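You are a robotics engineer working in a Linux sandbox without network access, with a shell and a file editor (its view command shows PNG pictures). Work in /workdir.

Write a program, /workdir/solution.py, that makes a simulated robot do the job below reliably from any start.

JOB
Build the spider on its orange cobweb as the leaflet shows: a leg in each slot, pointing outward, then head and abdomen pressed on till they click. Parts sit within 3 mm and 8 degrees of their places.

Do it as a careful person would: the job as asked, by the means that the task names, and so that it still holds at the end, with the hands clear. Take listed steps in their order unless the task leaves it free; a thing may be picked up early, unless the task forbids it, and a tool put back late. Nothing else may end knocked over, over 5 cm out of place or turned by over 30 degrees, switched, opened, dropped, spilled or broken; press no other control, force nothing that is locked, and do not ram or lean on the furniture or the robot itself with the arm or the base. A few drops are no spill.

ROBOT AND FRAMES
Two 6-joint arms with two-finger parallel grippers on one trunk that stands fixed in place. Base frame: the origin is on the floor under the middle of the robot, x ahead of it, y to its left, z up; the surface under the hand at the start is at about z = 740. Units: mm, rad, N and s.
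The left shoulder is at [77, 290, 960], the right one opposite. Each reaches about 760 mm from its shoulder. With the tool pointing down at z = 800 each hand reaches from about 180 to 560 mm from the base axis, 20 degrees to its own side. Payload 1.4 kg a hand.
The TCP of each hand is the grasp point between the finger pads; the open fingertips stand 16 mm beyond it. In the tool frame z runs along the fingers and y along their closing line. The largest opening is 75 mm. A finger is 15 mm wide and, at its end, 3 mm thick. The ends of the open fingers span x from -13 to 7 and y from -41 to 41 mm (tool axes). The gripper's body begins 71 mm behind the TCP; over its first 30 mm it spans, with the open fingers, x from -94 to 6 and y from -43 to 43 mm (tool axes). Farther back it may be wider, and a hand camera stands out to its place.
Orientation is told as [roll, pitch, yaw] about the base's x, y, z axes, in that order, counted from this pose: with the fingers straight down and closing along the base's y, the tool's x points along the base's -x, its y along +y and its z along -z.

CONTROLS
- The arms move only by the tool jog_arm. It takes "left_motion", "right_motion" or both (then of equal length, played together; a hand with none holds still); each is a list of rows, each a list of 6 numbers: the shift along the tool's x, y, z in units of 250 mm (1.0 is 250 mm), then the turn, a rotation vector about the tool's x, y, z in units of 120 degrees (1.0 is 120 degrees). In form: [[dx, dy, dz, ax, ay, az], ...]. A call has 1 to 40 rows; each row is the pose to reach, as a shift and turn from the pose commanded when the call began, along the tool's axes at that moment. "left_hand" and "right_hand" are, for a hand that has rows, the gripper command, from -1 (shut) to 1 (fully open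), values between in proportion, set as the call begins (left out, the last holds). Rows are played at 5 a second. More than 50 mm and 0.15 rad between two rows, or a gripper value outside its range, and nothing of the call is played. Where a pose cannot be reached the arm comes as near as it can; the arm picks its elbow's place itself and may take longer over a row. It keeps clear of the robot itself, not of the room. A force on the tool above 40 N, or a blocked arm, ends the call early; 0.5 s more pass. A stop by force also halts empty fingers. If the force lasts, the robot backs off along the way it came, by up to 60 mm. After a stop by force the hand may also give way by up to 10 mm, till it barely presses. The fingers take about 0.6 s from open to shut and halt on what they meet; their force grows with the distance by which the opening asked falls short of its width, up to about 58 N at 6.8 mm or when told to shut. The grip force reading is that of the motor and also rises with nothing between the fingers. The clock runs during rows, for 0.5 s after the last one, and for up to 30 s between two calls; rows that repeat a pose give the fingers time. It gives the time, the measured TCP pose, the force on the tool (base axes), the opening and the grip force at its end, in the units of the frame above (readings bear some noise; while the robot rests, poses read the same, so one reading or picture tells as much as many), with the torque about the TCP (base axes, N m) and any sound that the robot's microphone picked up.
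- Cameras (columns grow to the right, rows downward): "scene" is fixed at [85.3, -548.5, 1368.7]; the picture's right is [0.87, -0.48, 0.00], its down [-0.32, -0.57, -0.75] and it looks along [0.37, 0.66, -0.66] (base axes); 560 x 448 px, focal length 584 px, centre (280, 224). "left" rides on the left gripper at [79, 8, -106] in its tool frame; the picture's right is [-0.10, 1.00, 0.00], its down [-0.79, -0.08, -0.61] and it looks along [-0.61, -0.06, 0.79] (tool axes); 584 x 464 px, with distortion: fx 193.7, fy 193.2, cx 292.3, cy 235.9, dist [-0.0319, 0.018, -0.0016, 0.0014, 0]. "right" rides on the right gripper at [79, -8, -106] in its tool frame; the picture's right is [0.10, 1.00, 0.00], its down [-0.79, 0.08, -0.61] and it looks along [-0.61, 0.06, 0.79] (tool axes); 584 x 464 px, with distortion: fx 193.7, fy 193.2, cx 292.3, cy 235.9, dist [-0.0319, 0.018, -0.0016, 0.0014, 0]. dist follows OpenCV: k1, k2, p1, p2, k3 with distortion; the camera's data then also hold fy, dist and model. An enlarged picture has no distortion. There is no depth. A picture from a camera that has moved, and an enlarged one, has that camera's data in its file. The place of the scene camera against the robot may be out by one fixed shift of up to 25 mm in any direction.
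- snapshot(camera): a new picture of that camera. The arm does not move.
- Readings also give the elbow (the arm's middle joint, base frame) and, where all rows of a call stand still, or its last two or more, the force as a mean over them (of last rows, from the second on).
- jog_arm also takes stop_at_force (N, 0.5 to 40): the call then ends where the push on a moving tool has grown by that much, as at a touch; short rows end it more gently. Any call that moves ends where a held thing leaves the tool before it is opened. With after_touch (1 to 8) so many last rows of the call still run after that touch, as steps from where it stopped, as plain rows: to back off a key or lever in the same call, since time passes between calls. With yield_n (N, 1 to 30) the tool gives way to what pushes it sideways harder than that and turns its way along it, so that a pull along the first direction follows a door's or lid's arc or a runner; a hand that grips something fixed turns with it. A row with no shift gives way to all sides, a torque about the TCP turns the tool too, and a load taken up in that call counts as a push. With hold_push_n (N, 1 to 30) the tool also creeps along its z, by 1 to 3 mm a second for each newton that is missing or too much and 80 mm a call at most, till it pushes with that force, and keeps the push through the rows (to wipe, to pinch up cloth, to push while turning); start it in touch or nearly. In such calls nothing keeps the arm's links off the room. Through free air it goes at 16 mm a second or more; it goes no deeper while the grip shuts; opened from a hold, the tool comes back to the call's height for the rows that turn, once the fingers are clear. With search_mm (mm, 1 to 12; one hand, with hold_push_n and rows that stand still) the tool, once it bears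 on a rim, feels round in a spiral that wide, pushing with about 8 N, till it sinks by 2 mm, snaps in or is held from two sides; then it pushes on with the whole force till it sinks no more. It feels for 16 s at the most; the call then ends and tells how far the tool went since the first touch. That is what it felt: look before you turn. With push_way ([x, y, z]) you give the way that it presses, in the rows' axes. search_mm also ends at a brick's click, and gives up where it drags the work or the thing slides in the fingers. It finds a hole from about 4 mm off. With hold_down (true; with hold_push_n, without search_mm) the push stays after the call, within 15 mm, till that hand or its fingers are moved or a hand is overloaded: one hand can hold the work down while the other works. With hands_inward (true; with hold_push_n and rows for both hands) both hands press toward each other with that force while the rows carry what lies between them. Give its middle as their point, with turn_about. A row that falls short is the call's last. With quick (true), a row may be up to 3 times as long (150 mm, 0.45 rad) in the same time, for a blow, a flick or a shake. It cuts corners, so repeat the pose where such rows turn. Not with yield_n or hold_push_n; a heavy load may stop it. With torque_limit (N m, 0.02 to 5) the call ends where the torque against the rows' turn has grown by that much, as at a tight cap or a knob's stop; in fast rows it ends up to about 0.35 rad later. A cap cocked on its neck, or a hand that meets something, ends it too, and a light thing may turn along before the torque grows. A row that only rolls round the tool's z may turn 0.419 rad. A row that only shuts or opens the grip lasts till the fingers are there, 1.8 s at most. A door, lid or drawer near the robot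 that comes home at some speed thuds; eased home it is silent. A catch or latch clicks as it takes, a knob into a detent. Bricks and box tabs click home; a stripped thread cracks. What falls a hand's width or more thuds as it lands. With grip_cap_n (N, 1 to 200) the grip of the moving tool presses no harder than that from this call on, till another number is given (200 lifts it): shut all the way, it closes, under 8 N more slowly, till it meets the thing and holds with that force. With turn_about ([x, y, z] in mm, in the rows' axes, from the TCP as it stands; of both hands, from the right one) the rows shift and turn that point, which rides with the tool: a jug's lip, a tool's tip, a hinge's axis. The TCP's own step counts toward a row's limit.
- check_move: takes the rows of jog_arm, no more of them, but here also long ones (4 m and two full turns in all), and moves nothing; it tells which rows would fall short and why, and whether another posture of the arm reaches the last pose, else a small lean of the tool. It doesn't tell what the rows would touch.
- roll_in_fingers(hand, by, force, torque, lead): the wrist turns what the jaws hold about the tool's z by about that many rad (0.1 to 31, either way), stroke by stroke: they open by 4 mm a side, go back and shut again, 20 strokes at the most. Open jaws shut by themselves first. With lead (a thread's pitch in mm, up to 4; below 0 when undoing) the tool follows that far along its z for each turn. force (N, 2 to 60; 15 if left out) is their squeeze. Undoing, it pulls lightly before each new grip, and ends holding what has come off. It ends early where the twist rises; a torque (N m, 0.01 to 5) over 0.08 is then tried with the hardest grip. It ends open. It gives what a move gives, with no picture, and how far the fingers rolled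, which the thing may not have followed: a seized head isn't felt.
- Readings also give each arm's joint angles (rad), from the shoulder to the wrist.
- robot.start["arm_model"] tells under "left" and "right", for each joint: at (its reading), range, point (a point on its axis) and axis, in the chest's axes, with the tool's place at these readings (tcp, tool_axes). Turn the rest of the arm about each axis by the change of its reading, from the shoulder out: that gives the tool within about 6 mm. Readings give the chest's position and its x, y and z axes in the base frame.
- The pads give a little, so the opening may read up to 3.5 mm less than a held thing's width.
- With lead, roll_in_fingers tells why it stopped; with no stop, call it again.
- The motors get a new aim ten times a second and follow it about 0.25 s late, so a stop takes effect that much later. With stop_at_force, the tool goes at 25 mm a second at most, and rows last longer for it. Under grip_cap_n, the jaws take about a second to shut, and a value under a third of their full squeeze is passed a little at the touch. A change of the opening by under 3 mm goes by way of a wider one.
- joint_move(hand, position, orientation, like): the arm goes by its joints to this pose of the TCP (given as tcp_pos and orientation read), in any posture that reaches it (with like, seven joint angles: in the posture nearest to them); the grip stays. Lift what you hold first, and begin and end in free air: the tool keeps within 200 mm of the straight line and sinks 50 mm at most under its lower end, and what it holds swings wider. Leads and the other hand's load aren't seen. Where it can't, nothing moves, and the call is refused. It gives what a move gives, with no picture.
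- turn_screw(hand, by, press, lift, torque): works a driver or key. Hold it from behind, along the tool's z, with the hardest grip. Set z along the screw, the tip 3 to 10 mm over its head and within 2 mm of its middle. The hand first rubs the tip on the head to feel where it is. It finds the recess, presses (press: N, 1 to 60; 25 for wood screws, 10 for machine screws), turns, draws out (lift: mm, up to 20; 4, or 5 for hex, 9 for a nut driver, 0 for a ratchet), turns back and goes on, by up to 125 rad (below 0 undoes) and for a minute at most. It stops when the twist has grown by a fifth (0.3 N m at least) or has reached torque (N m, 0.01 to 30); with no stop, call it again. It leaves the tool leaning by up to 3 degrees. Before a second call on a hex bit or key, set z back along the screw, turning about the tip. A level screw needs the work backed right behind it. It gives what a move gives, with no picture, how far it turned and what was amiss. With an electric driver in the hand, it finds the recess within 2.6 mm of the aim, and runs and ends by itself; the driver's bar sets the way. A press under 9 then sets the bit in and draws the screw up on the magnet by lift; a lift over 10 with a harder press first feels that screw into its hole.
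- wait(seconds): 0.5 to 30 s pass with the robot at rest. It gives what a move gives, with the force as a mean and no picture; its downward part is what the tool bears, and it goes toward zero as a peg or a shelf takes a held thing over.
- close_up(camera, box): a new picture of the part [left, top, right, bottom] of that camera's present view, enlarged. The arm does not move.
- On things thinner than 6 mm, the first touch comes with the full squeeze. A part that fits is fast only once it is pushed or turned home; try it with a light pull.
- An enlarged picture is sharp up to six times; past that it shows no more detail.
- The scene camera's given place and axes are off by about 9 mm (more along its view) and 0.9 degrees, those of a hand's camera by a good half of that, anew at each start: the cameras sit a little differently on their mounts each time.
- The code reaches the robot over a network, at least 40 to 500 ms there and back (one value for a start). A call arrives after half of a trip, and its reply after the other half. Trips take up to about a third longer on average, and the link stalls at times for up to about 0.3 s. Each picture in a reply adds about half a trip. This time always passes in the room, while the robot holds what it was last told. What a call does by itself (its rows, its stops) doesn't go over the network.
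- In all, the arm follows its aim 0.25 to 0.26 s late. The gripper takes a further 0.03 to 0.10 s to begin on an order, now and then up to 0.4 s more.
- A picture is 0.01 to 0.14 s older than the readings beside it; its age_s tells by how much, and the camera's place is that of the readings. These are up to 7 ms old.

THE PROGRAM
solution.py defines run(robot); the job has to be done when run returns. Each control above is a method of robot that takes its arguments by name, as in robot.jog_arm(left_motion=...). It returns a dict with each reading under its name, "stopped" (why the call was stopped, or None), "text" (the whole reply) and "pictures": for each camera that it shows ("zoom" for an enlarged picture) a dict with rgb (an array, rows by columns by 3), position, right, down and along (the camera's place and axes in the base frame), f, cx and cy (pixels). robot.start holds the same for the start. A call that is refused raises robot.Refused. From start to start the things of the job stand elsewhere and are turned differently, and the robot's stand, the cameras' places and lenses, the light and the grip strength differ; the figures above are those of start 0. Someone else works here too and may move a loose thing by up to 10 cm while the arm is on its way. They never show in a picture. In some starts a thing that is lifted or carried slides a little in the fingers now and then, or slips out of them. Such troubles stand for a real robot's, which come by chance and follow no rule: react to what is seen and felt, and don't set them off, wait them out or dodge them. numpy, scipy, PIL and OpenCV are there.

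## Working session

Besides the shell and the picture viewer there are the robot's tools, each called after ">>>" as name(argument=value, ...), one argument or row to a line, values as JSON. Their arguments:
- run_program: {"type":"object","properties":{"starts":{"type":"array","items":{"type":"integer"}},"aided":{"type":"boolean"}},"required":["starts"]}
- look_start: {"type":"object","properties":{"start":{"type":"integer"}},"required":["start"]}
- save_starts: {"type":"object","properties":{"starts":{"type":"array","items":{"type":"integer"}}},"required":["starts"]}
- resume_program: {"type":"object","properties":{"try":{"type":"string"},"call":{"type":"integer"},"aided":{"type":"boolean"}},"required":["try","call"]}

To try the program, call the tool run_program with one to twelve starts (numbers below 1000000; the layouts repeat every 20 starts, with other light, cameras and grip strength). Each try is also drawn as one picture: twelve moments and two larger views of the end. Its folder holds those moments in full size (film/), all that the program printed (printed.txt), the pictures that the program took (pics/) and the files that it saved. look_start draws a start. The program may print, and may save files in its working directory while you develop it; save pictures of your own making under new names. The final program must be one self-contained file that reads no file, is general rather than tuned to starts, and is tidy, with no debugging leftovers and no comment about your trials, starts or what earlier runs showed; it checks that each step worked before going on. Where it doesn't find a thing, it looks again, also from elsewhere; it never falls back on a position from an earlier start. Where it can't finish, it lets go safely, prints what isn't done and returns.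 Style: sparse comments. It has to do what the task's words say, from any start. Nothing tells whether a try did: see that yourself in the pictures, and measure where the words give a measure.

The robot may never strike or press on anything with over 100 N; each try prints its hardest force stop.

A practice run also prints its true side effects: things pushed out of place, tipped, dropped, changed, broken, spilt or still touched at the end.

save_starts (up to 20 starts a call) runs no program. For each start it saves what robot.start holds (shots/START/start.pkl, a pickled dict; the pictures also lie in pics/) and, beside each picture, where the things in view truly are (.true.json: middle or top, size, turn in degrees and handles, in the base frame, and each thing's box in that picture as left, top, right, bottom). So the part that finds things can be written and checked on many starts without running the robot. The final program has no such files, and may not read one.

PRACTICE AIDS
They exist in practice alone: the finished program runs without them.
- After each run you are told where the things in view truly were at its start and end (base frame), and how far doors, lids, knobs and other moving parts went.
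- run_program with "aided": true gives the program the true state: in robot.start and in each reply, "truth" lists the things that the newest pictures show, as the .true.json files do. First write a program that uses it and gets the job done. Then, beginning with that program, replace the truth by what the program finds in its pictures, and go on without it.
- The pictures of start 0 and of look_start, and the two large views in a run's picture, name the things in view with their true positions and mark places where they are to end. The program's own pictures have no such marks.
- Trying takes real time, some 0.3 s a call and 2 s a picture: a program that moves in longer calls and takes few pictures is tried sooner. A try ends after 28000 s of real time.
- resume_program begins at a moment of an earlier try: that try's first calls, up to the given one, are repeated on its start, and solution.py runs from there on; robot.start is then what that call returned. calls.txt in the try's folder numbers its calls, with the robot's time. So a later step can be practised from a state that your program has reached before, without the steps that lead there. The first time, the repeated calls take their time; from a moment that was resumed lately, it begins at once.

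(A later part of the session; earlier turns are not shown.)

View /workdir/m1.png

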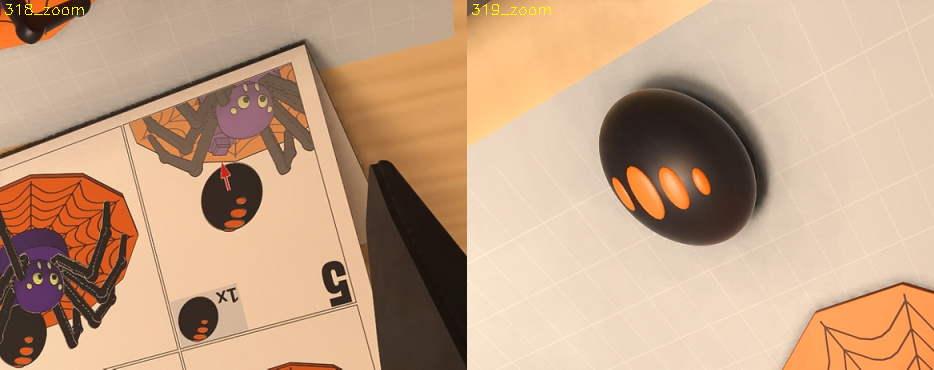

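View /workdir/runs/033_start80/film.png

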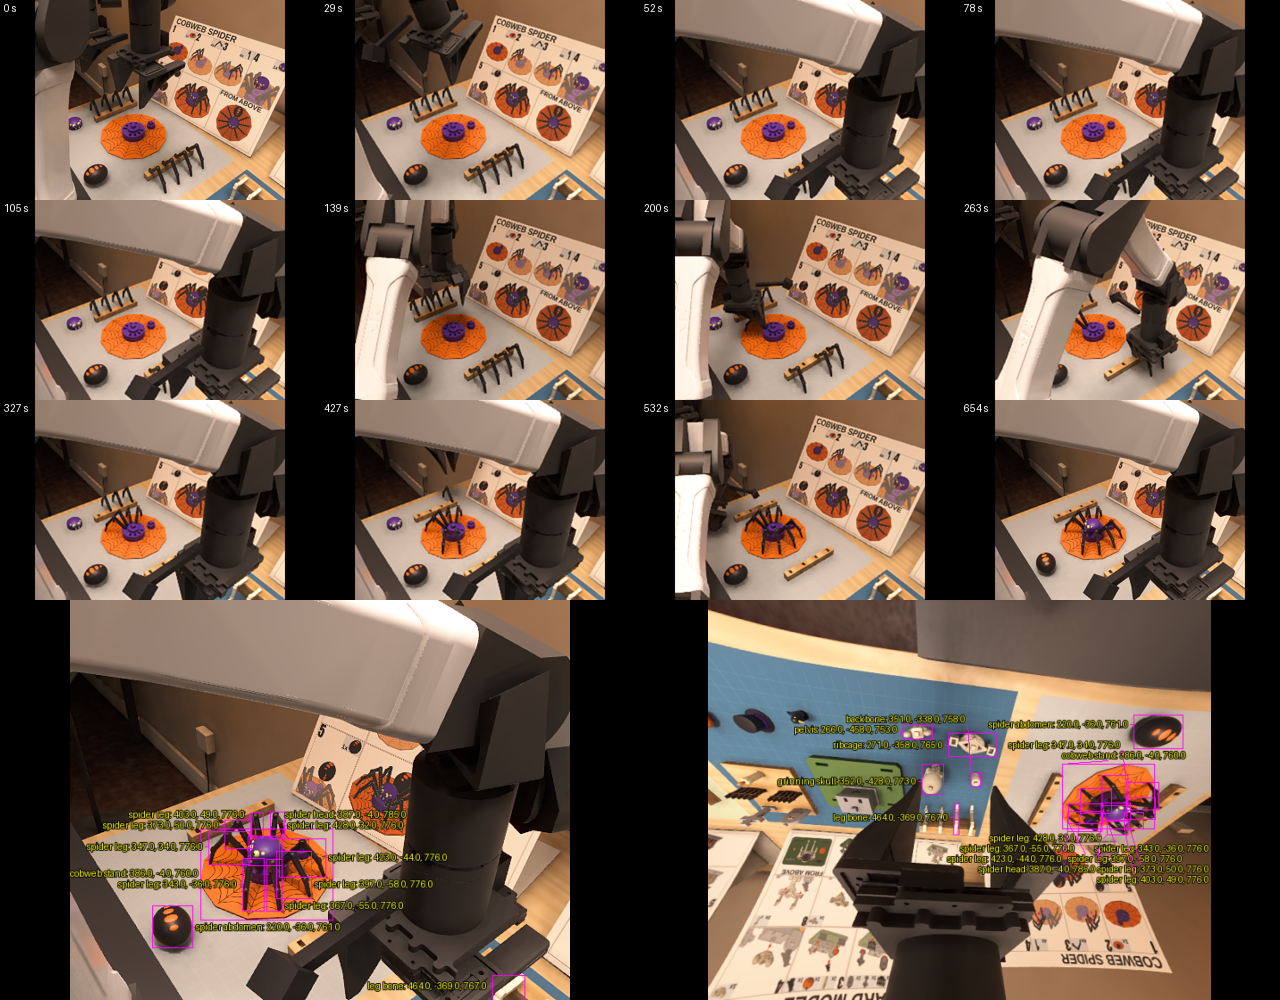

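```bash
cd /workdir; ls; wc -l src/*; cat build.sh; cat src/h_plan.py
```

```text
build.sh
dev.py
dump.py
ed.py
ev.sh
final.py
g1.py
g2.py
g3.py
g4.py
g5.py
g6.py
g7.py
g8.py
g9.py
h1.log
h1.py
h2.log
h2.py
h3.py
harv
head47.pkl
k2.py
k3.py
k4.py
k5.py
k6.py
k7.py
keep_x5.py
kin0.py
kin1.py
m1.png
mont.py
o1.py
o2.py
p1.py
p2.py
p3.py
pics
probe1.pkl
q1.py
q2.py
q3.py
q4.py
q5.py
r1.py
r2.py
r3.py
replay.py
runs
s1.py
s2.py
s3.py
s4.py
s53.pkl
shots
sideT.pkl
solution.py
src
src_v1
src_v2
src_v3
src_v4
src_v5
st.pkl
start0
t1.py
tab.py
tabs.pkl
tours.pkl
u1.py
u2.py
u3.py
u4.py
u_carve.py
v1.py
v2.py
v3.py
v4.py
v5.py
v6.py
v6.txt
v7.py
v8.py
v8.txt
w1.py
w10.py
w11.py
w12.py
w13.py
w14.py
w15.py
w16.py
w17.py
w18.py
w19.py
w2.py
w20.py
w21.py
w22.py
w3.py
w4.py
w5.py
w6.py
w7.py
w8.py
w8b.py
w9.py
    98 src/a_geom.py
   231 src/b_fit.py
   281 src/c_models.py
   213 src/d_find.py
    14 src/e1.py
    28 src/e2.py
    20 src/e3.py
    23 src/e4.py
    50 src/e_chain.py
   265 src/f_arm.py
   100 src/g_look.py
   248 src/h_plan.py
   582 src/i_build.py
    77 src/old_legs.py
     6 src/x1.py
    29 src/x10.py
    15 src/x2.py
    21 src/x3.py
     5 src/x4.py
    10 src/x5.py
    23 src/x6.py
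    60 src/x7.py
    29 src/x8.py
    11 src/x9.py
    41 src/xlib.py
    31 src/z_debug.py
  2511 total
#!/bin/sh
cd /workdir && cat src/[a-w]_*.py src/z_debug.py ${1:+src/$1.py} > solution.py && python3 -c "import ast;ast.parse(open('solution.py').read())" && wc -l solution.py


# ---------------------------------------------------------------- choosing grasps and places

def grasps(point, pad, yaws, leans):
    """Tool poses in a thing's axes that put the spot pad of the fingers on its point."""
    return np.array([pose(point, facing(yaw * DEG, lean * DEG)) @ pose(-np.array(pad, float))
                     for yaw in yaws for lean in leans])


def crossing(a, b, t, side, leans):
    """Tool poses that take a lying leg across its limb from a to b, with the camera toward a."""
    u, z = unit(b - a), -side * EY
    tips = [pose(a + t * (b - a), np.c_[-u, np.cross(u, z), z] @ rot(-EY * lean * DEG)) @ pose((-1, 0, -12.5))
            for lean in leans]
    return [shifted(W, z * (3.3 - (apply(W, FINGER_ENDS) @ z).max())) for W in tips]


def unhindered(poses):
    """Those grasps of a leg whose open fingers come down clear of its other limbs."""
    return [W for W in poses if leg_depth(apply(W, FINGER_ENDS)).min() > 3]


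ROUND = range(0, 360, 15)
FINGER_ENDS = np.vstack([hand_bulk(19) - mm * EZ for mm in (0, 3, 6)])
FINGER_ENDS = FINGER_ENDS[FINGER_ENDS[:, 2] > -30]
# A stray leg is taken by the hip if it stands, by the shin to be handed over if it lies, or else any way.
BY_HIP = [grasps(point, (1, 0, 16), (0,), range(-20, 26, 5)) for point in ((6, 0, 30), (13, 0, 39))]
BY_SHIN = [crossing(ANKLE, FOOT, 0.3, side, (-20, -10, 0, 10)) for side in (1, -1)]
ACROSS = [crossing(*ends, t, side, (-25, -12, 0, 12, 25, 38)) for a, b, *_ in LIMBS for ends in ((a, b), (b, a))
          for t in (0.3, 0.5, 0.7) for side in (1, -1)]
ASTRIDE = [grasps(point, (1, 0, 11), (0, 180), range(0, 360, 20)) for a, b, *_ in LIMBS for point in (a, (a + b) / 2)]
ANY_WAY = [unhindered(np.vstack(ACROSS + ASTRIDE))]
STRAY_WAYS = np.repeat(["hip", "left", "right", "any"],
                       [sum(map(len, group)) for group in (BY_HIP, BY_SHIN[:1], BY_SHIN[1:], ANY_WAY)])
PASSABLE = np.array([STRAY_WAYS == hand for hand in HANDS])
GRASPS = {
    "leg": BY_HIP[0],
    "stray": np.vstack(BY_HIP + BY_SHIN + ANY_WAY),
    "web": grasps((0, 0, 28.3), (3, 0, 13.5), ROUND, (0, 8, 16, 24, 32)),
    "head": grasps((0, 0, 11.5), (1, 0, 9), ROUND, (-20, -10, 0, 10, 20, 30, 40)),
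    "abdomen": grasps((0, 0, BELLY_Z), (2.5, 0, 9), (90, 270), range(-30, 46, 5)),
}
WIDTH = {"leg": 8.0, "stray": 7.5, "web": 34.4, "head": 46.6, "abdomen": 50.0}
SEATS = {"head": pose(NECK * EZ), "abdomen": pose((0, POST_Y + 6, POST - 0.8))}
LEG_SEATS = np.array([flat(0, 0, a, PLATE) @ pose(SLOT_R * EX) for a in SLOTS])
PLATFORM, MAT_FRONT = np.array([185.0, 860.0]), 210.0
CORNERS = np.vstack([lattice((-94,), (-50, 0, 50), (-68,)), lattice((100,), (-20, 20), (-88, -125)),
                     *both_fingers(beads(FINGER_FAR, 14), 50)])
GOOD, FAIR = 0.8, 0.35


def lean_of(G):
    return np.arccos(np.clip(-G[..., 2, 2], -1, 1))


def hand_at(W, opening):
    return hand_bulk(opening) @ W[:, :3, :3].swapaxes(1, 2) + W[:, None, :3, 3]


def roomy(gap):
    return ramp(gap, 2.5, 8)


def room_on_stand(name):
    others = [BULK["web"]] + [apply(S, LEG_BULK) for S in LEG_SEATS] + [apply(SEATS["head"], HEAD)] * (name != "head")
    return roomy(cKDTree(np.vstack(others)).query(hand_at(SEATS[name] @ GRASPS[name], WIDTH[name] + 6))[0].min(1))


SEAT_ROOM = {name: room_on_stand(name) for name in PARTS}


def platform_gap(X):
    return np.maximum(X[..., 0] - PLATFORM[0], X[..., 2] - PLATFORM[1])


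class Space:
    """What a hand has to keep clear of: the kit, the table, the robot's platform and all beyond the work area."""

    def __init__(self, X, area):
        self.tree, self.area = cKDTree(X), area

    def gap(self, X):
        x, y, z = X[..., 0], X[..., 1], X[..., 2] - TABLE
        (_, right), (back, left) = self.area
        d = np.minimum.reduce([z + 6, platform_gap(X),
                               0.88 * (back + 20 - x) + 0.47 * z,
                               np.maximum(np.minimum(left - y, y - right) + 60, z - 62)])
        low = z < 95
        d[low] = np.minimum(d[low], self.tree.query(X[low], distance_upper_bound=20)[0])
        return d.min(-1)


class Planner(Scout):
    def __init__(self, robot):
        super().__init__(robot)
        self.filled, self.fitted, self.area = [], [], None
        self.setbacks, self.rng = 0, np.random.default_rng(0)

    def cloud(self, name, T=None, finished=False):
        if name in RACKS:
            X = [RACK_BULK] + [LEG_BULK + y * EY for y in ([] if finished else self.racked[name])]
        else:
            X = [BULK[name]]
        if name == "web":
            X += [apply(LEG_SEATS[s], LEG_BULK) for s in (range(8) if finished else self.filled)]
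            X += [apply(SEATS[n], BULK[n]) for n in self.fitted]
        return apply(self.things[name] if T is None else T, np.vstack(X))

    def extent(self):
        """The part of the table known to be there: under the kit, and the mat in front of the racks."""
        front = sum(self.things[n][:2, 3] for n in RACKS) / 2 - (MAT_FRONT, 0)
        X = np.vstack([self.cloud(n)[:, :2] for n in self.things] + [front if self.area is None else self.area])
        return np.array([X.min(0), X.max(0)])

    def space(self, *left_out, extra=(), above=0.0):
        X = np.vstack([self.cloud(n) for n in self.things if n not in left_out] + list(extra))
        return Space(X[X[:, 2] >= TABLE + above], self.extent())

    def ease(self, W):
        """From 0 to 1 for each arm: how well it reaches the poses W and just above them."""
        room = [np.minimum(arm.room(W), arm.room(shifted(W, 30 * EZ)) + 0.04) for arm in self.arms]
        ease, near = np.clip(np.array(room) / 0.16, 0, 1) - lean_of(W) * 0.3, W[..., 0, 3] < 340
        corners = CORNERS @ W[near][:, :3, :3].swapaxes(1, 2) + W[near][:, None, :3, 3]
        ease[:, near] = np.minimum(ease[:, near], ramp(platform_gap(corners).min(1), 0, 14))
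        return ease

    def merit(self, name, T, space, play, wanted=1.0):
        """For each arm and grasp: how well it holds the thing at T, with the fingers opened by play."""
        W = T @ GRASPS[name]
        merit = np.minimum(self.ease(W), wanted)
        some = merit.max(0) > 0.1
        merit[:, some] = np.minimum(merit[:, some], roomy(space.gap(hand_at(W[some], WIDTH[name] + play))))
        return merit

    def seat_merit(self, name, web):
        some = SEAT_ROOM[name] > 0.1
        merit = np.zeros((2, len(some)))
        merit[:, some] = np.minimum(self.ease(web @ SEATS[name] @ GRASPS[name][some]), SEAT_ROOM[name][some])
        return merit

    def leg_plan(self, web):
        """For each empty slot: merit, slot, rack, berth, arm and grasp."""
        legs = [(rack, y) for rack in RACKS for y in self.racked[rack]]
        slots = [s for s in range(8) if s not in self.filled]
        if not legs or not slots:
            return []
        take = self.ease(np.array([self.things[rack] @ pose(y * EY) @ GRASPS["leg"] for rack, y in legs]))
        put = self.ease(web @ LEG_SEATS[slots][:, None] @ GRASPS["leg"])
        # The racks stay where they are, so a leg's grasps count against the best that it allows.
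        take /= np.clip(take.max((0, 2)), 0.1, 1)[:, None]
        M = np.minimum(put[:, :, None], take[:, None]).transpose(1, 2, 0, 3)
        plan = []
        for i, j in zip(*linear_sum_assignment((1.2 - M.max((2, 3))) ** 4)):
            arm, G = self.best("leg", M[i, j])
            plan.append((M[i, j].max(), slots[i], *legs[j], arm, G))
        return plan

    def best(self, name, merit):
        """The best arm and grasp; after setbacks, one of the better ones."""
        whim = self.rng.uniform(0, 0.04 * min(self.setbacks, 5), merit.shape) * (merit > FAIR)
        a, g = np.unravel_index(np.argmax(merit + whim), merit.shape)
        return self.arms[a], GRASPS[name][g]

    def worth(self, web):
        """How well the rest of the spider can be built with the stand at web."""
        return min([step[0] for step in self.leg_plan(web)]
                   + [self.seat_merit(n, web).max() for n in PARTS if n not in self.fitted])

    def lane(self, goal):
        A = self.things["web"]
        return np.linspace(A[:3, 3], goal[:3, 3], 12)

    def in_lane(self, name, goal):
        return name in self.things and cKDTree(self.lane(goal)[:, :2]).query(self.cloud(name)[:, :2])[0].min() < 110

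    def stand_place(self):
        """The nearest good place for the stand."""
        web = self.things["web"]
        best, score = web, self.worth(web)
        if score > 0.5 or self.fitted:
            return web
        racks = cKDTree(np.vstack([self.cloud(n, finished=True)[:, :2] for n in RACKS]))
        take = self.merit("web", web, self.space("web", *PARTS, extra=[self.legs_on(web)]), 16)
        for dx, dy, turn in sorted(lattice(range(-210, 151, 10), range(-80, 81, 10), range(-105, 106, 15)), key=norm):
            T = flat(web[0, 3] + dx, web[1, 3] + dy, heading(web) + turn * DEG)
            cost = 0.1 + norm([dx, dy, turn]) / 500
            if GOOD - cost < score:
                break
            gaps = racks.query(self.lane(T)[:, :2])[0]
            if gaps[-1] < 112 or gaps.min() < min(108, gaps[0] - 1) or T[0, 3] < self.area[0, 0] + 85:
                continue
            cost += 0.08 * sum(self.in_lane(n, T) for n in PARTS)
            if min(self.seat_merit("abdomen", T).max(), GOOD) - cost > score:
                value = min(self.worth(T), np.minimum(take, self.ease(T @ GRASPS["web"])).max(), GOOD) - cost
                if value > score:
                    best, score = T, value
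        return best

    def legs_on(self, web):
        return np.vstack([apply(web @ LEG_SEATS[s], LEG_BULK) for s in self.filled] + [np.zeros((1, 3))])

    def parking(self, name, here, take, wanted, web):
        """A free place for a thing that rests as at here, to be reached by the grasps take and left by those wanted."""
        now, later = self.space(name), self.space(name, "web", extra=[self.cloud("web", web, name in PARTS)])
        middle = apply(here, BULK[name]).mean(0) * [1, 1, 0] + TABLE * EZ
        (x0, y0), (x1, y1) = self.area + [[25], [-25]]
        spots = lattice(np.arange(x0, x1, 15), np.arange(y0, y1, 15), (TABLE,))
        free = np.minimum(now.tree.query(spots + 10 * EZ)[0], cKDTree(self.lane(web)).query(spots)[0] - 100)
        inset = np.minimum(spots[:, :2] - (x0, y0), (x1, y1) - spots[:, :2]).min(1)
        costs = np.linalg.norm(spots - middle, axis=1) / 2500 + 0.3 * ramp(free, 75, 45) + 0.15 * ramp(inset, 40, 0)
        best, score = None, 0.0
        for k in [k for k in np.argsort(costs) if free[k] > 45][:250]:
            for turn in np.arange(0, 360, 20) * DEG:
                T, cost = pose(spots[k], rot(EZ * turn)) @ shifted(here, -middle), costs[k] + abs(wrap(turn)) / 60
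                if GOOD - cost < score:
                    continue
                ease = self.ease(T @ GRASPS[name])
                if min(np.minimum(take, ease).max(), np.minimum(wanted, ease).max()) - cost > score:
                    value = min(self.merit(name, T, now, 12, take).max(), self.merit(name, T, later, 16, wanted).max(), GOOD)
                    if value - cost > score:
                        best, score = T, value - cost
        if best is None:
            raise Trouble(f"found no free place for the {name}")
        return best

    def aside(self, name, web):
        """A free place for head or abdomen, from which it can go straight onto the stand at web."""
        here = self.things[name]
        return self.parking(name, here, self.merit(name, here, self.space(name), 16), self.seat_merit(name, web), web)

    def homes(self):
        """Every empty slot and berth: what it belongs to, its key there and its seat."""
        return ([("web", s, LEG_SEATS[s]) for s in range(8) if s not in self.filled]
                + [(rack, y, pose(y * EY)) for rack in RACKS for y in BERTHS if y not in self.racked[rack]])

    def legs_in(self, base):
        return self.filled if base == "web" else self.racked[base]

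    def way_out(self, W, space):
        """A shift along the table after which the stray leg, held at W, lifts without catching."""
        X = np.vstack([apply(self.things["stray"], LEG_SPINE), apply(W, hand_bulk(8))])

        def room(d):
            track = beads(np.array([0 * d, d, d + 70 * EZ]), 4)[3:]
            return min(space.tree.query(X + track[:, None])[0].min(), 3.5) - norm(d) / 100

        return max(np.vstack([0 * EZ] + [circle(r, 2, 12) for r in (20, 40, 60)]), key=room)
```

```bash
cd /workdir; cat src/i_build.py
```

```text
# ---------------------------------------------------------------- handling

SLOT_DEPTH = DISC - PLATE - TAB[0][2]
BERTH_DEPTH = RACK[1][2] - TAB[0][2]
PEG_DEPTH = PEG - NECK
NUDGES = np.array([(0, 0), (0, 0), (-1, 0), (1, 0), (0, 0), (0, 1), (0, -1), (-2, 0), (2, 0)])
SKINS = {"head": HEAD, "abdomen": ABDOMEN}
ALONG_PADS = np.array([1, 0, 1, 0, 1, 0])


class Hold:
    """A thing in a hand, with its pose in the tool's axes."""

    def __init__(self, arm, name, T):
        self.arm, self.name, self.T = arm, name, T
        self.slot, self.passable, self.sure, self.tries = None, False, False, 0

    @property
    def place(self):
        return self.arm.tool @ self.T

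    @property
    def ray(self):
        """The camera's line of sight to it, in its own axes."""
        return unit(15 * EZ - (inv(self.T) @ self.arm.mount)[:3, 3])

    def sideways(self, mm):
        cov = np.diag(spread(0.1, 0.1) ** 2)
        cov[:3, :3] += mm ** 2 * (np.eye(3) - np.outer(self.ray, self.ray))
        return cov

    def doubt(self, mm, deg):
        """It can slide along the pads and turn about their closing line; a round part also about its own axis."""
        across = np.outer(self.T[1, :3], self.T[1, :3])
        cov = np.zeros((6, 6))
        cov[:3, :3] = mm ** 2 * (np.eye(3) - across) + 0.5 ** 2 * across
        cov[3:, 3:] = (deg ** 2 * (across + 3 * np.outer(EZ, EZ)) + 0.5 ** 2 * np.eye(3)) * DEG ** 2
        return cov


def between_pads(arm, T, G):
    """Pose in the hand of a leg seen at T, once the pads have squared it up to the grasp G."""
    return inv(twist(untwist(inv(T @ G) @ arm.tool) * ALONG_PADS)) @ inv(G)


class Handler(Planner):
    def __init__(self, robot):
        super().__init__(robot)
        self.hold, self.view = None, None

    def over_web(self):
        """Points of all that stands on the stand or is held, in the stand's axes."""
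        X = [apply(LEG_SEATS[s], LEG_BULK) for s in self.filled] + [apply(SEATS[n], SKINS[n]) for n in self.fitted]
        if self.hold:
            X.append(apply(inv(self.things["web"]) @ self.hold.place, SKINS.get(self.hold.name, LEG_BULK)))
        return np.vstack(X + [np.zeros((0, 3))])

    def see(self, arm, name, at, radius, mm):
        """Takes a picture and tells where the charted thing is in it, expecting it within mm."""
        self.view = arm.picture(at, radius)
        T = inv(arm.camera) @ self.things[name]
        if name in PARTS:
            r = settle_part(self.view, name, T, spread((10, 10, 0.6), (0.7, 0.7, 15)), mm)
        elif name == "stray":
            r = search(self.view, leg_model, T, spread(3, 2), mm)
        else:
            model = rack_model(self.racked[name]) if name in RACKS else screened(web_and_slots, self.over_web())
            r = search(self.view, model, T, spread(8, 1.5), mm, enough=0.7)
            if r.share < 0.4:
                r = search(self.view, model, T, spread(16, 3), 35, (0, -5, 5), 3, 0.6)
        say(name, '%.2f %d' % (r.share, r.hits), untwist(inv(T) @ r.T) / spread(1, 1))
        # The web's pattern repeats, so one that has been shifted is looked for anew.
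        moved = name == "web" and norm((inv(T) @ r.T)[:2, 3]) > max(mm, 15)
        if moved or r.share < (0.3 if name in RACKS else 0.4):
            if name not in RACKS:
                del self.things[name]
            raise Trouble(f"the {name} is not where it was")
        if name in Chart.MARKS:
            self.chart.sighted(arm, name, r)
        else:
            self.chart.put(name, arm.camera @ r.T)
        return arm.camera @ r.T

    def leg_shows(self, arm, T):
        dark = colour_at(self.view, inv(arm.camera) @ T, LEG_SPINE[8:], lambda c: ramp(bright(c), 130, 100))
        say('leg shows', len(dark), dark.mean() if len(dark) else 0)
        return len(dark) < 5 or dark.mean() > 0.5

    def in_hand(self, model, sigma, mm):
        """Fits the held thing in the last picture."""
        arm = self.hold.arm
        T = inv(arm.mount) @ self.hold.T
        r = search(self.view, model, T, sigma, mm)
        say('in hand', '%.2f %d' % (r.share, r.hits), untwist(inv(T) @ r.T) / spread(1, 1), arm.width)
        r.T = arm.mount @ r.T
        return r

    def check_part(self, least):
        """Looks how the held head or abdomen sits, and takes up a change that is greater than least."""
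        hold = self.hold
        self.view = hold.arm.picture(apply(hold.place, 15 * EZ), 45)
        r = self.in_hand(lambda eye: MODELS[hold.name](eye, "any"), hold.doubt(3, 2.5), 6)
        if r.share < 0.45:
            r = self.in_hand(lambda eye: MODELS[hold.name](eye, "any"), hold.doubt(8, 10), 14)
        if r.share > 0.45 and norm(untwist(inv(hold.T) @ r.T) / spread(1, 2)) > least:
            hold.T = r.T

    def clasp(self, arm, name):
        arm.grip(0)
        if not -4 < arm.width - WIDTH[name] < 3:
            raise Trouble(f"the grip on the {name} reads {arm.width:.0f} mm")
        arm.clasped = arm.width

    def take_leg(self, arm, rack, y, G):
        berth = pose(y * EY)
        leg = self.things[rack] @ berth
        arm.travel(leg @ G, 26)
        arm.hover(leg @ G, 50)
        leg = self.see(arm, rack, apply(leg, (8, -y / 3, 22)), 85, 14) @ berth
        if not self.leg_shows(arm, leg):
            self.racked[rack].remove(y)
            raise Trouble("a leg is missing from its rack")
        arm.lower(shifted(leg @ G, 36 * EZ), leg @ G)
        self.clasp(arm, "leg")
        leg = self.see(arm, rack, apply(leg, (8, 0, 22)), 60, 4) @ berth
        self.racked[rack].remove(y)
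        self.hold = Hold(arm, "leg", between_pads(arm, leg, G))
        self.hold.sure = True
        say('held', untwist(G @ self.hold.T) / spread(1, 1), arm.width)
        arm.rise(26)

    def take(self, arm, name, G):
        T = self.things[name]
        radius = 100 if name == "web" else 50
        arm.travel(T @ G, WIDTH[name] + 16)
        arm.hover(T @ G, 65 if name == "web" else 50)
        seen = self.see(arm, name, apply(T, 15 * EZ), radius, 20)
        if abs(heading(inv(T) @ seen)) > 12 * DEG or norm((seen - T)[:2, 3]) > 28:
            raise Trouble(f"the {name} stands otherwise than charted")
        T = seen
        del self.things[name]
        arm.lower(shifted(T @ G, 36 * EZ), T @ G)
        self.clasp(arm, name)
        if name == "web":
            self.things[name] = T
            T = self.see(arm, name, apply(T, 15 * EZ), radius, 5)
            return inv(arm.tool) @ T
        self.hold = Hold(arm, name, inv(arm.tool) @ T)
        self.hold.T[1, 3] = 0
        arm.rise(50)
        self.check_part(0)
        say('held', untwist(G @ self.hold.T) / spread(1, 1), arm.width)
        return self.hold.T

    def set_down(self, arm, name, held, goal, opening):
        if name == "web":
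            arm.move(shifted(arm.aim, 7 * EZ), shifted(goal @ inv(held), 7 * EZ), step=10)
        else:
            arm.travel(goal @ inv(held))
            arm.lower(arm.eased(shifted(goal @ inv(held), 36 * EZ), 0.04), shifted(goal @ inv(held), 9 * EZ))
        for _ in range(3):
            arm.press(4, 8)
            if arm.load > 3.5:
                break
        say('set down', fmt(arm.tool @ held), arm.load, arm.width)
        self.chart.put(name, arm.tool @ held)
        self.leave(arm, opening)

    def leave(self, arm, opening):
        self.hold = None
        arm.let_go(opening)
        arm.rise(48)

    def carry(self, name, goal):
        space = self.space(name, extra=[self.legs_on(self.things["web"])])
        merit = self.merit(name, goal, space, 12, self.merit(name, self.things[name], space, 16))
        if merit.max() < 0.1:
            raise Trouble(f"found no way to move the {name}")
        arm, G = self.best(name, merit)
        say('CARRY', name, arm.name, fmt(self.things[name]), fmt(goal), '%.0f' % (lean_of(G) / DEG))
        self.make_way(arm)
        held = self.take(arm, name, G)
        self.things.pop(name, None)
        self.set_down(arm, name, held, goal, WIDTH[name] + 12)
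        self.see(arm, name, apply(self.things[name], 15 * EZ), 100 if name == "web" else 50, 8)

    def put_aside(self):
        """Sets the held thing down on a free place, from which it can be taken afresh."""
        hold, web = self.hold, self.things["web"]
        name, here, opening = hold.name if hold.name in PARTS else "stray", hold.place, WIDTH[hold.name] + 12
        edgewise = name == "stray" and abs(hold.T[1, 1]) > 0.7
        if name in PARTS:
            here, wanted = levelled(here), self.seat_merit(name, web)
        else:
            # A leg held by its flat sides is let go leaning, so that it keels over.
            R = facing(0) @ rot(EX * 25 * DEG) @ hold.T[:3, :3] if edgewise else rot(EX * np.pi / 2 * -np.sign(hold.T[2, 1]))
            here = pose((330, here[1, 3], TABLE - (LEG_BULK @ R[2]).min()), R)
            wanted, opening = (1.0, 60) if edgewise else (1.0 * PASSABLE, opening)
        take = np.zeros((2, len(GRASPS[name])))
        take[self.arms.index(hold.arm), np.argmin([norm(untwist(hold.T @ G) / spread(10, 10)) for G in GRASPS[name]])] = 1
        goal = self.parking(name, here, take, wanted, web)
        say('ASIDE', name, fmt(goal), edgewise)
        self.make_way(hold.arm)
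        self.set_down(hold.arm, name, hold.T, goal, opening)
        if edgewise:
            del self.things[name]

    def lay_down(self):
        arm = self.hold.arm
        for _ in range(6):
            arm.press(4, 20)
            if arm.load > 3.5:
                break
        self.leave(arm, 60)

    def insert(self, base, seat, depth):
        """Brings the held thing down over its seat on base till it has entered."""
        def goal(gap, nudge=(0, 0)):
            return shifted(T @ seat @ pose((*nudge, 0)), (depth + gap) * EZ) @ inv(hold.T)

        def miss(nudge):
            return norm(apply(inv(T @ seat) @ hold.place, TAB[0][2] * EZ * leg)[:2] - nudge)

        def height():
            return (inv(T @ seat) @ hold.place)[2, 3]

        hold, T, clicks = self.hold, self.things[base], self.link.clicks
        arm, leg = hold.arm, hold.name == "leg"
        arm.travel(goal(0))
        if not leg:
            self.check_part(2.5)
        T = self.see(arm, base, apply(T @ seat, (0, 0, 20)), 110, 20)
        if leg:
            r = self.in_hand(tab_model, hold.sideways(1.0), 2.5)
            if r.share > 0.6:
                hold.T = r.T
        arm.lower(arm.eased(goal(50)), arm.eased(goal(28)))
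        T = self.see(arm, base, apply(hold.place, (0, 0, 8 if leg else -10)), 65 if leg else 80, 8)
        arm.lower(goal(6), step=6)
        ray = hold.ray
        for k, nudge in enumerate(NUDGES @ rot(EZ * np.arctan2(ray[1], ray[0]))[:2, :2].T):
            T = self.see(arm, base, apply(hold.place, (0, 0, 8 if leg else 0)), 50 if leg else 70, 4)
            if miss((0, 0)) > 8:
                raise Trouble(f"the {hold.name} is not over its seat")
            for _ in range(4):
                arm.move(goal(3, nudge), step=4)
                if miss(nudge) < 0.9:
                    break
            say('aimed', nudge, untwist(inv(T @ seat) @ hold.place) / spread(1, 1))
            arm.press(4, 11 if leg else 8)
            touch = height()
            say('DOWN', untwist(inv(T @ seat) @ hold.place) / spread(1, 1), arm.reading("contact_force"), self.link.clicks > clicks)
            if base == "web":
                self.chart.loosen(base, 3, 2)
            if touch > depth + 8:
                raise Trouble(f"something is in the way of the {hold.name}")
            if (2 < touch < depth - 2) if leg else self.link.clicks == clicks and touch < depth + 2:
                arm.press(8 if leg else 12, 6)
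                say('MORE', height(), arm.load)
            if self.link.clicks > clicks or height() < depth - 6 or (not leg and touch - height() > 2.35):
                return
            # The height at which it is stopped tells how far off it sits along the line of sight.
            slip = touch - (depth - 0.8)
            if leg and abs(slip) > 5:
                raise Trouble("the leg has slid in the fingers")
            if k == 0:
                hold.T = hold.T @ pose(-ray * np.clip(slip, -4, 4) * ray[2] / (ray[2] ** 2 + 0.16))
            arm.move(goal(6), step=4)
        raise Trouble(f"the {hold.name} would not go in")


# ---------------------------------------------------------------- getting back a fallen leg

# Where the left camera goes, counted from what it looks at; the right one mirrors it.
VANTAGES = ((-40, 190, 280), (-40, 40, 320), (-180, 110, 270))


class Retriever(Handler):
    def tour(self, vantages, back=0.0):
        """Pictures from several sides with their cameras' poses: of the stand, or of the table that far short of it."""
        shots = []
        for arm in self.arms:
            self.make_way(arm)
            for offset in vantages:
                web = self.things["web"][:3, 3]
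                target = np.maximum(web - back * EX, (270, -np.inf, TABLE))
                arm.move(arm.overhead(arm.aim), arm.vantage(target, np.multiply(offset, (1, arm.side, 1))), step=35, opening=75)
                camera = arm.camera
                if not back:
                    seen = self.see(arm, "web", web + 15 * EZ, 125, 20)
                    camera = self.things["web"] @ inv(seen) @ arm.camera
                    shots.append((self.view, camera, self.things["web"]))
                shots.append((arm.picture(), camera, self.things["web"]))
        return [(view, self.things["web"] @ inv(web) @ camera) for view, camera, web in shots]

    def count_legs(self, shots):
        self.filled = []
        for slot, seat in enumerate(self.things["web"] @ LEG_SEATS):
            r = fit_shots(shots, leg_model, seat, (0.7,))
            say('inspect', slot, '%.2f' % r.share, untwist(inv(seat) @ r.T) / spread(1, 1))
            if r.share > 0.38 and at_home(seat, r.T):
                self.filled.append(slot)

    def lost(self):
        return max(0, 8 - len(self.filled) - sum(map(len, self.racked.values())))

    def hunt_leg(self):
        shots = []
        for vantages, back in ((VANTAGES, 0), (VANTAGES[:2], 150)):
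            shots += self.tour(vantages, back)
            if not back:
                self.count_legs(shots[::2])
                if not self.lost():
                    return True
            known = [self.cloud(n) for n in self.things if n != "web"] + [self.legs_on(self.things["web"])]
            T = trace_leg(shots, np.vstack(known), self.area)
            if T is not None:
                break
        else:
            return False
        say('FOUND', fmt(T @ pose(LEG_MIDDLE)))
        for base, key, seat in self.homes():
            if at_home(self.things[base] @ seat, T):
                self.legs_in(base).append(key)
                return True
        self.things["stray"] = T
        return True

    def take_stray(self):
        T, space = self.things["stray"], self.space("stray", above=PLATE + 1)
        merit = self.merit("stray", T, space, 12, 1.0 * (lean_of(T @ GRASPS["stray"]) < 42 * DEG))
        if merit.max() < 0.05:
            del self.things["stray"]
            raise Trouble("found no way to take the fallen leg")
        arm, G = self.best("stray", merit + (merit > 0.25) * ((STRAY_WAYS == "hip") + 0.6 * PASSABLE))
        way = STRAY_WAYS[np.argmin(np.abs(GRASPS["stray"] - G).sum((1, 2)))]
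        out = self.way_out(T @ G, space)
        say('STRAY', arm.name, way, '%.2f' % merit.max(), lean_of(T @ G) / DEG, out)
        self.make_way(arm)
        arm.travel(backed(T @ G, 50), 20)
        arm.lower(arm.eased(backed(T @ G, 50), 0.04))
        T = self.see(arm, "stray", apply(T, LEG_MIDDLE), 60, 10)
        del self.things["stray"]
        arm.lower(backed(T @ G, 36), backed(T @ G, -1.5))
        say('reached', untwist(inv(T @ G) @ arm.tool) / spread(1, 1), arm.load)
        self.clasp(arm, "stray")
        self.hold = Hold(arm, "leg" if way == "hip" else "stray", between_pads(arm, T, G))
        self.hold.passable = way == arm.name
        arm.move(shifted(arm.aim, out), step=6)
        arm.rise(40)

    def hand_over(self):
        """The other hand takes the leg by its hip."""
        hold, giver = self.hold, self.hold.arm
        taker, side = self.arms[giver is self.arms[0]], giver.side
        seats = np.array([self.things[base] @ seat for base, _, seat in self.homes()])
        slots = np.array([base == "web" for base, _, _ in self.homes()])
        merit = self.ease(seats[:, None] @ GRASPS["leg"])[self.arms.index(taker)] * (0.3 + 0.7 * slots[:, None])
        G = GRASPS["leg"][np.argmax(merit.max(0))]
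        giver.move(giver.overhead(giver.aim), between_hands(side) @ inv(hold.T))
        self.view = giver.picture(apply(hold.place, LEG_MIDDLE), 55)
        r = self.in_hand(leg_model, spread(3, 4), 8)
        if r.share > 0.4:
            hold.T = r.T
        leg, shots = hold.place, []
        for across in (-105, 0):
            taker.move(leg @ G @ pose((0, across * side, -60)), opening=40)
            shots.append((taker.picture(apply(leg, LEG_MIDDLE), 65), taker.camera))
        view, camera = shots[0]
        T = camera @ search(view, leg_model, inv(camera) @ leg, spread(2, 1), 10, keep=3).T
        r = fit_shots(shots, leg_model, T, (1.5, 0.7))
        say('taker sees', '%.2f' % r.share, untwist(inv(leg) @ r.T) / spread(1, 1))
        if r.share > 0.35 and norm(apply(inv(leg) @ r.T, HIP) - HIP) < 10:
            leg = r.T
        taker.move(backed(leg @ G, 36), leg @ G, step=8)
        self.clasp(taker, "leg")
        self.hold = Hold(taker, "leg", between_pads(taker, leg, G))
        say('held', untwist(G @ self.hold.T) / spread(1, 1), taker.width)
        giver.grip(25)
        giver.move(backed(giver.aim, 50), step=10)
        self.look_over()

    def look_over(self):
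        """The other hand's camera sees from the side how the leg sits between the fingers."""
        hold, arm = self.hold, self.hold.arm
        other = self.arms[arm is self.arms[0]]
        leg = between_hands(other.side)
        arm.move(arm.overhead(arm.aim), leg @ inv(hold.T))
        other.move(backed(leg @ BY_SHIN[other.side < 0][2], 55), opening=75)
        view, tool = other.picture(apply(hold.place, (28, 0, 42)), 75), inv(other.camera) @ arm.tool
        side = np.sign(inv(tool)[1, 3])
        finger = search(view, finger_side(arm.width, side), tool, spread(4, 1.5), 16, keep=3)
        guesses = [finger.T @ pose(R=rot(EY * turn * DEG)) @ hold.T for turn in (0, -10, 10)]
        r = max((search(view, leg_ends, T, spread((10, 2, 10), (1, 8, 1)), 24, keep=3) for T in guesses), key=lambda r: r.hits)
        in_plane = spread((4, 0.01, 4), (0.01, 3, 0.01))
        finger = fit(view, finger_side(arm.width, side), r.T @ twist(untwist(inv(r.T) @ finger.T @ hold.T) * ALONG_PADS) @ inv(hold.T), in_plane)
        say('SIDE', '%.2f %.2f' % (finger.share, r.share), untwist(inv(hold.T) @ inv(finger.T) @ r.T) / spread(1, 1))
        if finger.share > 0.35 and r.share > 0.4:
            hold.T = inv(finger.T) @ r.T
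        hold.sure = True
        other.park()


def between_hands(side):
    """Where a leg is held up, with its flat side to the arm on that side."""
    R = rot(EZ * -10 * side * DEG) @ rot(EY * -15 * DEG) @ rot(EX * 50 * side * DEG)
    return pose((415, 30 * side, 915), R) @ pose(-LEG_MIDDLE)


def at_home(seat, T):
    return np.linalg.norm(apply(inv(seat) @ T, LEG_SPINE) - LEG_SPINE, axis=1).max() < 3.5


# ---------------------------------------------------------------- the job

class Builder(Retriever):
    def __init__(self, robot):
        super().__init__(robot)
        self.arranged_at, self.inspected, self.unfound = None, False, 0

    def acquaint(self):
        """Lets each arm see its own rack and the web from where it will work."""
        for arm in self.arms[::-1]:
            self.make_way(arm)
            rack = max(RACKS, key=lambda n: self.things[n][1, 3] * arm.side)
            for name, W in ((rack, self.things[rack] @ pose((10, 0, 115), facing(0))),
                            ("web", pose(self.things["web"][:3, 3] + [-15, 0, 125], facing(-arm.side * 70 * DEG)))):
                arm.move(arm.overhead(arm.aim), arm.eased(W))
                self.see(arm, name, self.things[name][:3, 3] + 15 * EZ, 105, 30)
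        self.area = self.extent()
        say(*[n + fmt(T) for n, T in self.things.items()])

    def arrange(self):
        """Moves the stand to where the arms reach all of it, clearing its way first."""
        goal = self.stand_place()
        if goal is not self.things["web"]:
            for name in PARTS:
                if self.in_lane(name, goal):
                    self.carry(name, self.aside(name, goal))
            self.carry("web", goal)
        self.arranged_at = self.setbacks

    def fetch_leg(self):
        _, slot, rack, y, arm, G = min(self.leg_plan(self.things["web"]), key=lambda step: step[1])
        say('LEG', arm.name, y, slot, '%.2f %.0f' % (_, lean_of(G) / DEG))
        self.make_way(arm)
        self.take_leg(arm, rack, y, G)
        self.hold.slot = slot

    def fit_leg(self):
        """Into its slot; failing that into another slot, a berth of a rack, or onto the table."""
        hold, arm, homes = self.hold, self.hold.arm, self.homes()
        if not hold.sure:
            self.look_over()
        hold.sure = False
        ease = self.ease(np.array([self.things[base] @ seat @ inv(hold.T) for base, _, seat in homes]))[self.arms.index(arm)]
        rank = [e + (base == "web") * (hold.tries < 3) * ((e > FAIR) + 2 * (key == hold.slot and e > 0.15))
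                for e, (base, key, _) in zip(ease, homes)]
        if ease.max() < 0.1:
            return self.put_aside()
        base, key, seat = homes[int(np.argmax(rank))]
        say('INTO', base, key)
        self.setbacks += base != "web"
        self.insert(base, seat, SLOT_DEPTH if base == "web" else BERTH_DEPTH)
        self.legs_in(base).append(key)
        self.leave(arm, 14)
        leg = self.see(arm, base, apply(self.things[base] @ seat, (15, 0, 30)), 70, 5) @ seat
        if not self.leg_shows(arm, leg):
            self.legs_in(base).remove(key)
            raise Trouble("the leg did not stay where it was put")

    def inspect(self):
        """Looks the legs over before the head shuts them in."""
        self.count_legs(self.tour(VANTAGES[:1])[::2])
        self.inspected = True

    def fetch_part(self, name):
        web = self.things["web"]
        merit = self.merit(name, self.things[name], self.space(name), 16, self.seat_merit(name, web))
        if merit.max() < FAIR:
            return self.carry(name, self.aside(name, web))
        arm, G = self.best(name, merit)
        say('PART', name, arm.name, '%.2f %.0f' % (merit.max(), lean_of(G) / DEG))
        self.make_way(arm)
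        self.take(arm, name, G)

    def fit_part(self):
        name, arm, clicks = self.hold.name, self.hold.arm, self.link.clicks
        try:
            self.insert("web", SEATS[name], PEG_DEPTH)
            for force in (18, 24, 30):
                if self.link.clicks == clicks:
                    arm.press(force, 6)
                    say('PRESS', force, untwist(inv(self.things["web"] @ SEATS[name]) @ self.hold.place) / spread(1, 1), arm.reading("contact_force"), self.link.clicks > clicks)
        except Trouble:
            if self.link.clicks == clicks:
                raise
        if self.link.clicks == clicks:
            raise Trouble(f"the {name} did not click")
        self.fitted.append(name)
        self.leave(arm, WIDTH[name] + 6)
        T = self.see(arm, "web", apply(self.things["web"] @ SEATS[name], (0, 0, 0)), 80, 5) @ SEATS[name]
        T = inv(arm.camera) @ T
        r = search(self.view, MODELS[name], T, spread(3, 4), 5)
        say('CHECK', '%.2f' % r.share, untwist(inv(T) @ r.T) / spread(1, 1))
        if r.share < 0.25:
            self.fitted.remove(name)
            raise Trouble(f"the {name} did not stay on the stand")

    def undone(self):
        return [f"{8 - len(self.filled)} of the legs"] * (len(self.filled) < 8) + [n for n in PARTS if n not in self.fitted]

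    def place_held(self):
        hold = self.hold
        hold.tries += 1
        self.make_way(hold.arm)
        if hold.tries > (3 if hold.name == "leg" else 2) or (hold.name == "stray" and not hold.passable):
            return self.put_aside()
        {"leg": self.fit_leg, "stray": self.hand_over}.get(hold.name, self.fit_part)()

    def step(self):
        loose = [n for n in PARTS if n not in self.fitted]
        self.survey(["web", *RACKS] + [n for n in loose if not (self.hold and self.hold.name == n)])
        if self.area is None:
            return self.acquaint()
        if self.hold:
            return self.place_held()
        if "stray" in self.things:
            return self.take_stray()
        racked = any(self.racked.values())
        if self.lost() > self.unfound * racked:
            self.unfound = 0 if self.hunt_leg() else self.lost()
            if self.unfound:
                raise Lost("could not find a leg that is missing")
        elif self.arranged_at is None or (self.arranged_at < self.setbacks and self.worth(self.things["web"]) < 0.25):
            self.arrange()
        elif racked:
            self.fetch_leg()
        elif not self.inspected:
            self.inspect()
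        else:
            self.fetch_part(loose[0])

    def recover(self):
        """Opens any hand that is not meant to hold something, and lifts both clear."""
        if self.hold and (self.hold.arm.emptied or self.hold.arm.clasped is None):
            say('DROPPED', self.hold.name)
            self.hold = None
        for arm in self.arms:
            if not (self.hold and self.hold.arm is arm):
                arm.clasped = None
                if arm.reading("gripper_force") > 15:
                    arm.let_go(arm.width + 8)
            if arm.tool[2, 3] < CRUISE - 10:
                arm.move(arm.overhead(arm.aim), step=10)

    def attempt(self, action):
        try:
            action()
            return True
        except Exception as trouble:
            print("Setback:", trouble)
            say('TROUBLE', trouble, '' if isinstance(trouble, Trouble) else _tb.format_exc())
            self.setbacks += 4 if isinstance(trouble, Lost) else 1
            if action != self.recover and not self.attempt(self.recover):
                self.attempt(self.recover)
            return False

    def build(self):
        for _ in range(100):
            if not self.undone() or self.setbacks > 18:
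                break
            self.attempt(self.step)
        for _ in range(3):
            if self.hold and "web" in self.things:
                self.attempt(self.put_aside)
        if self.hold:
            self.attempt(self.lay_down)
        for arm in self.arms:
            self.attempt(arm.park)
```

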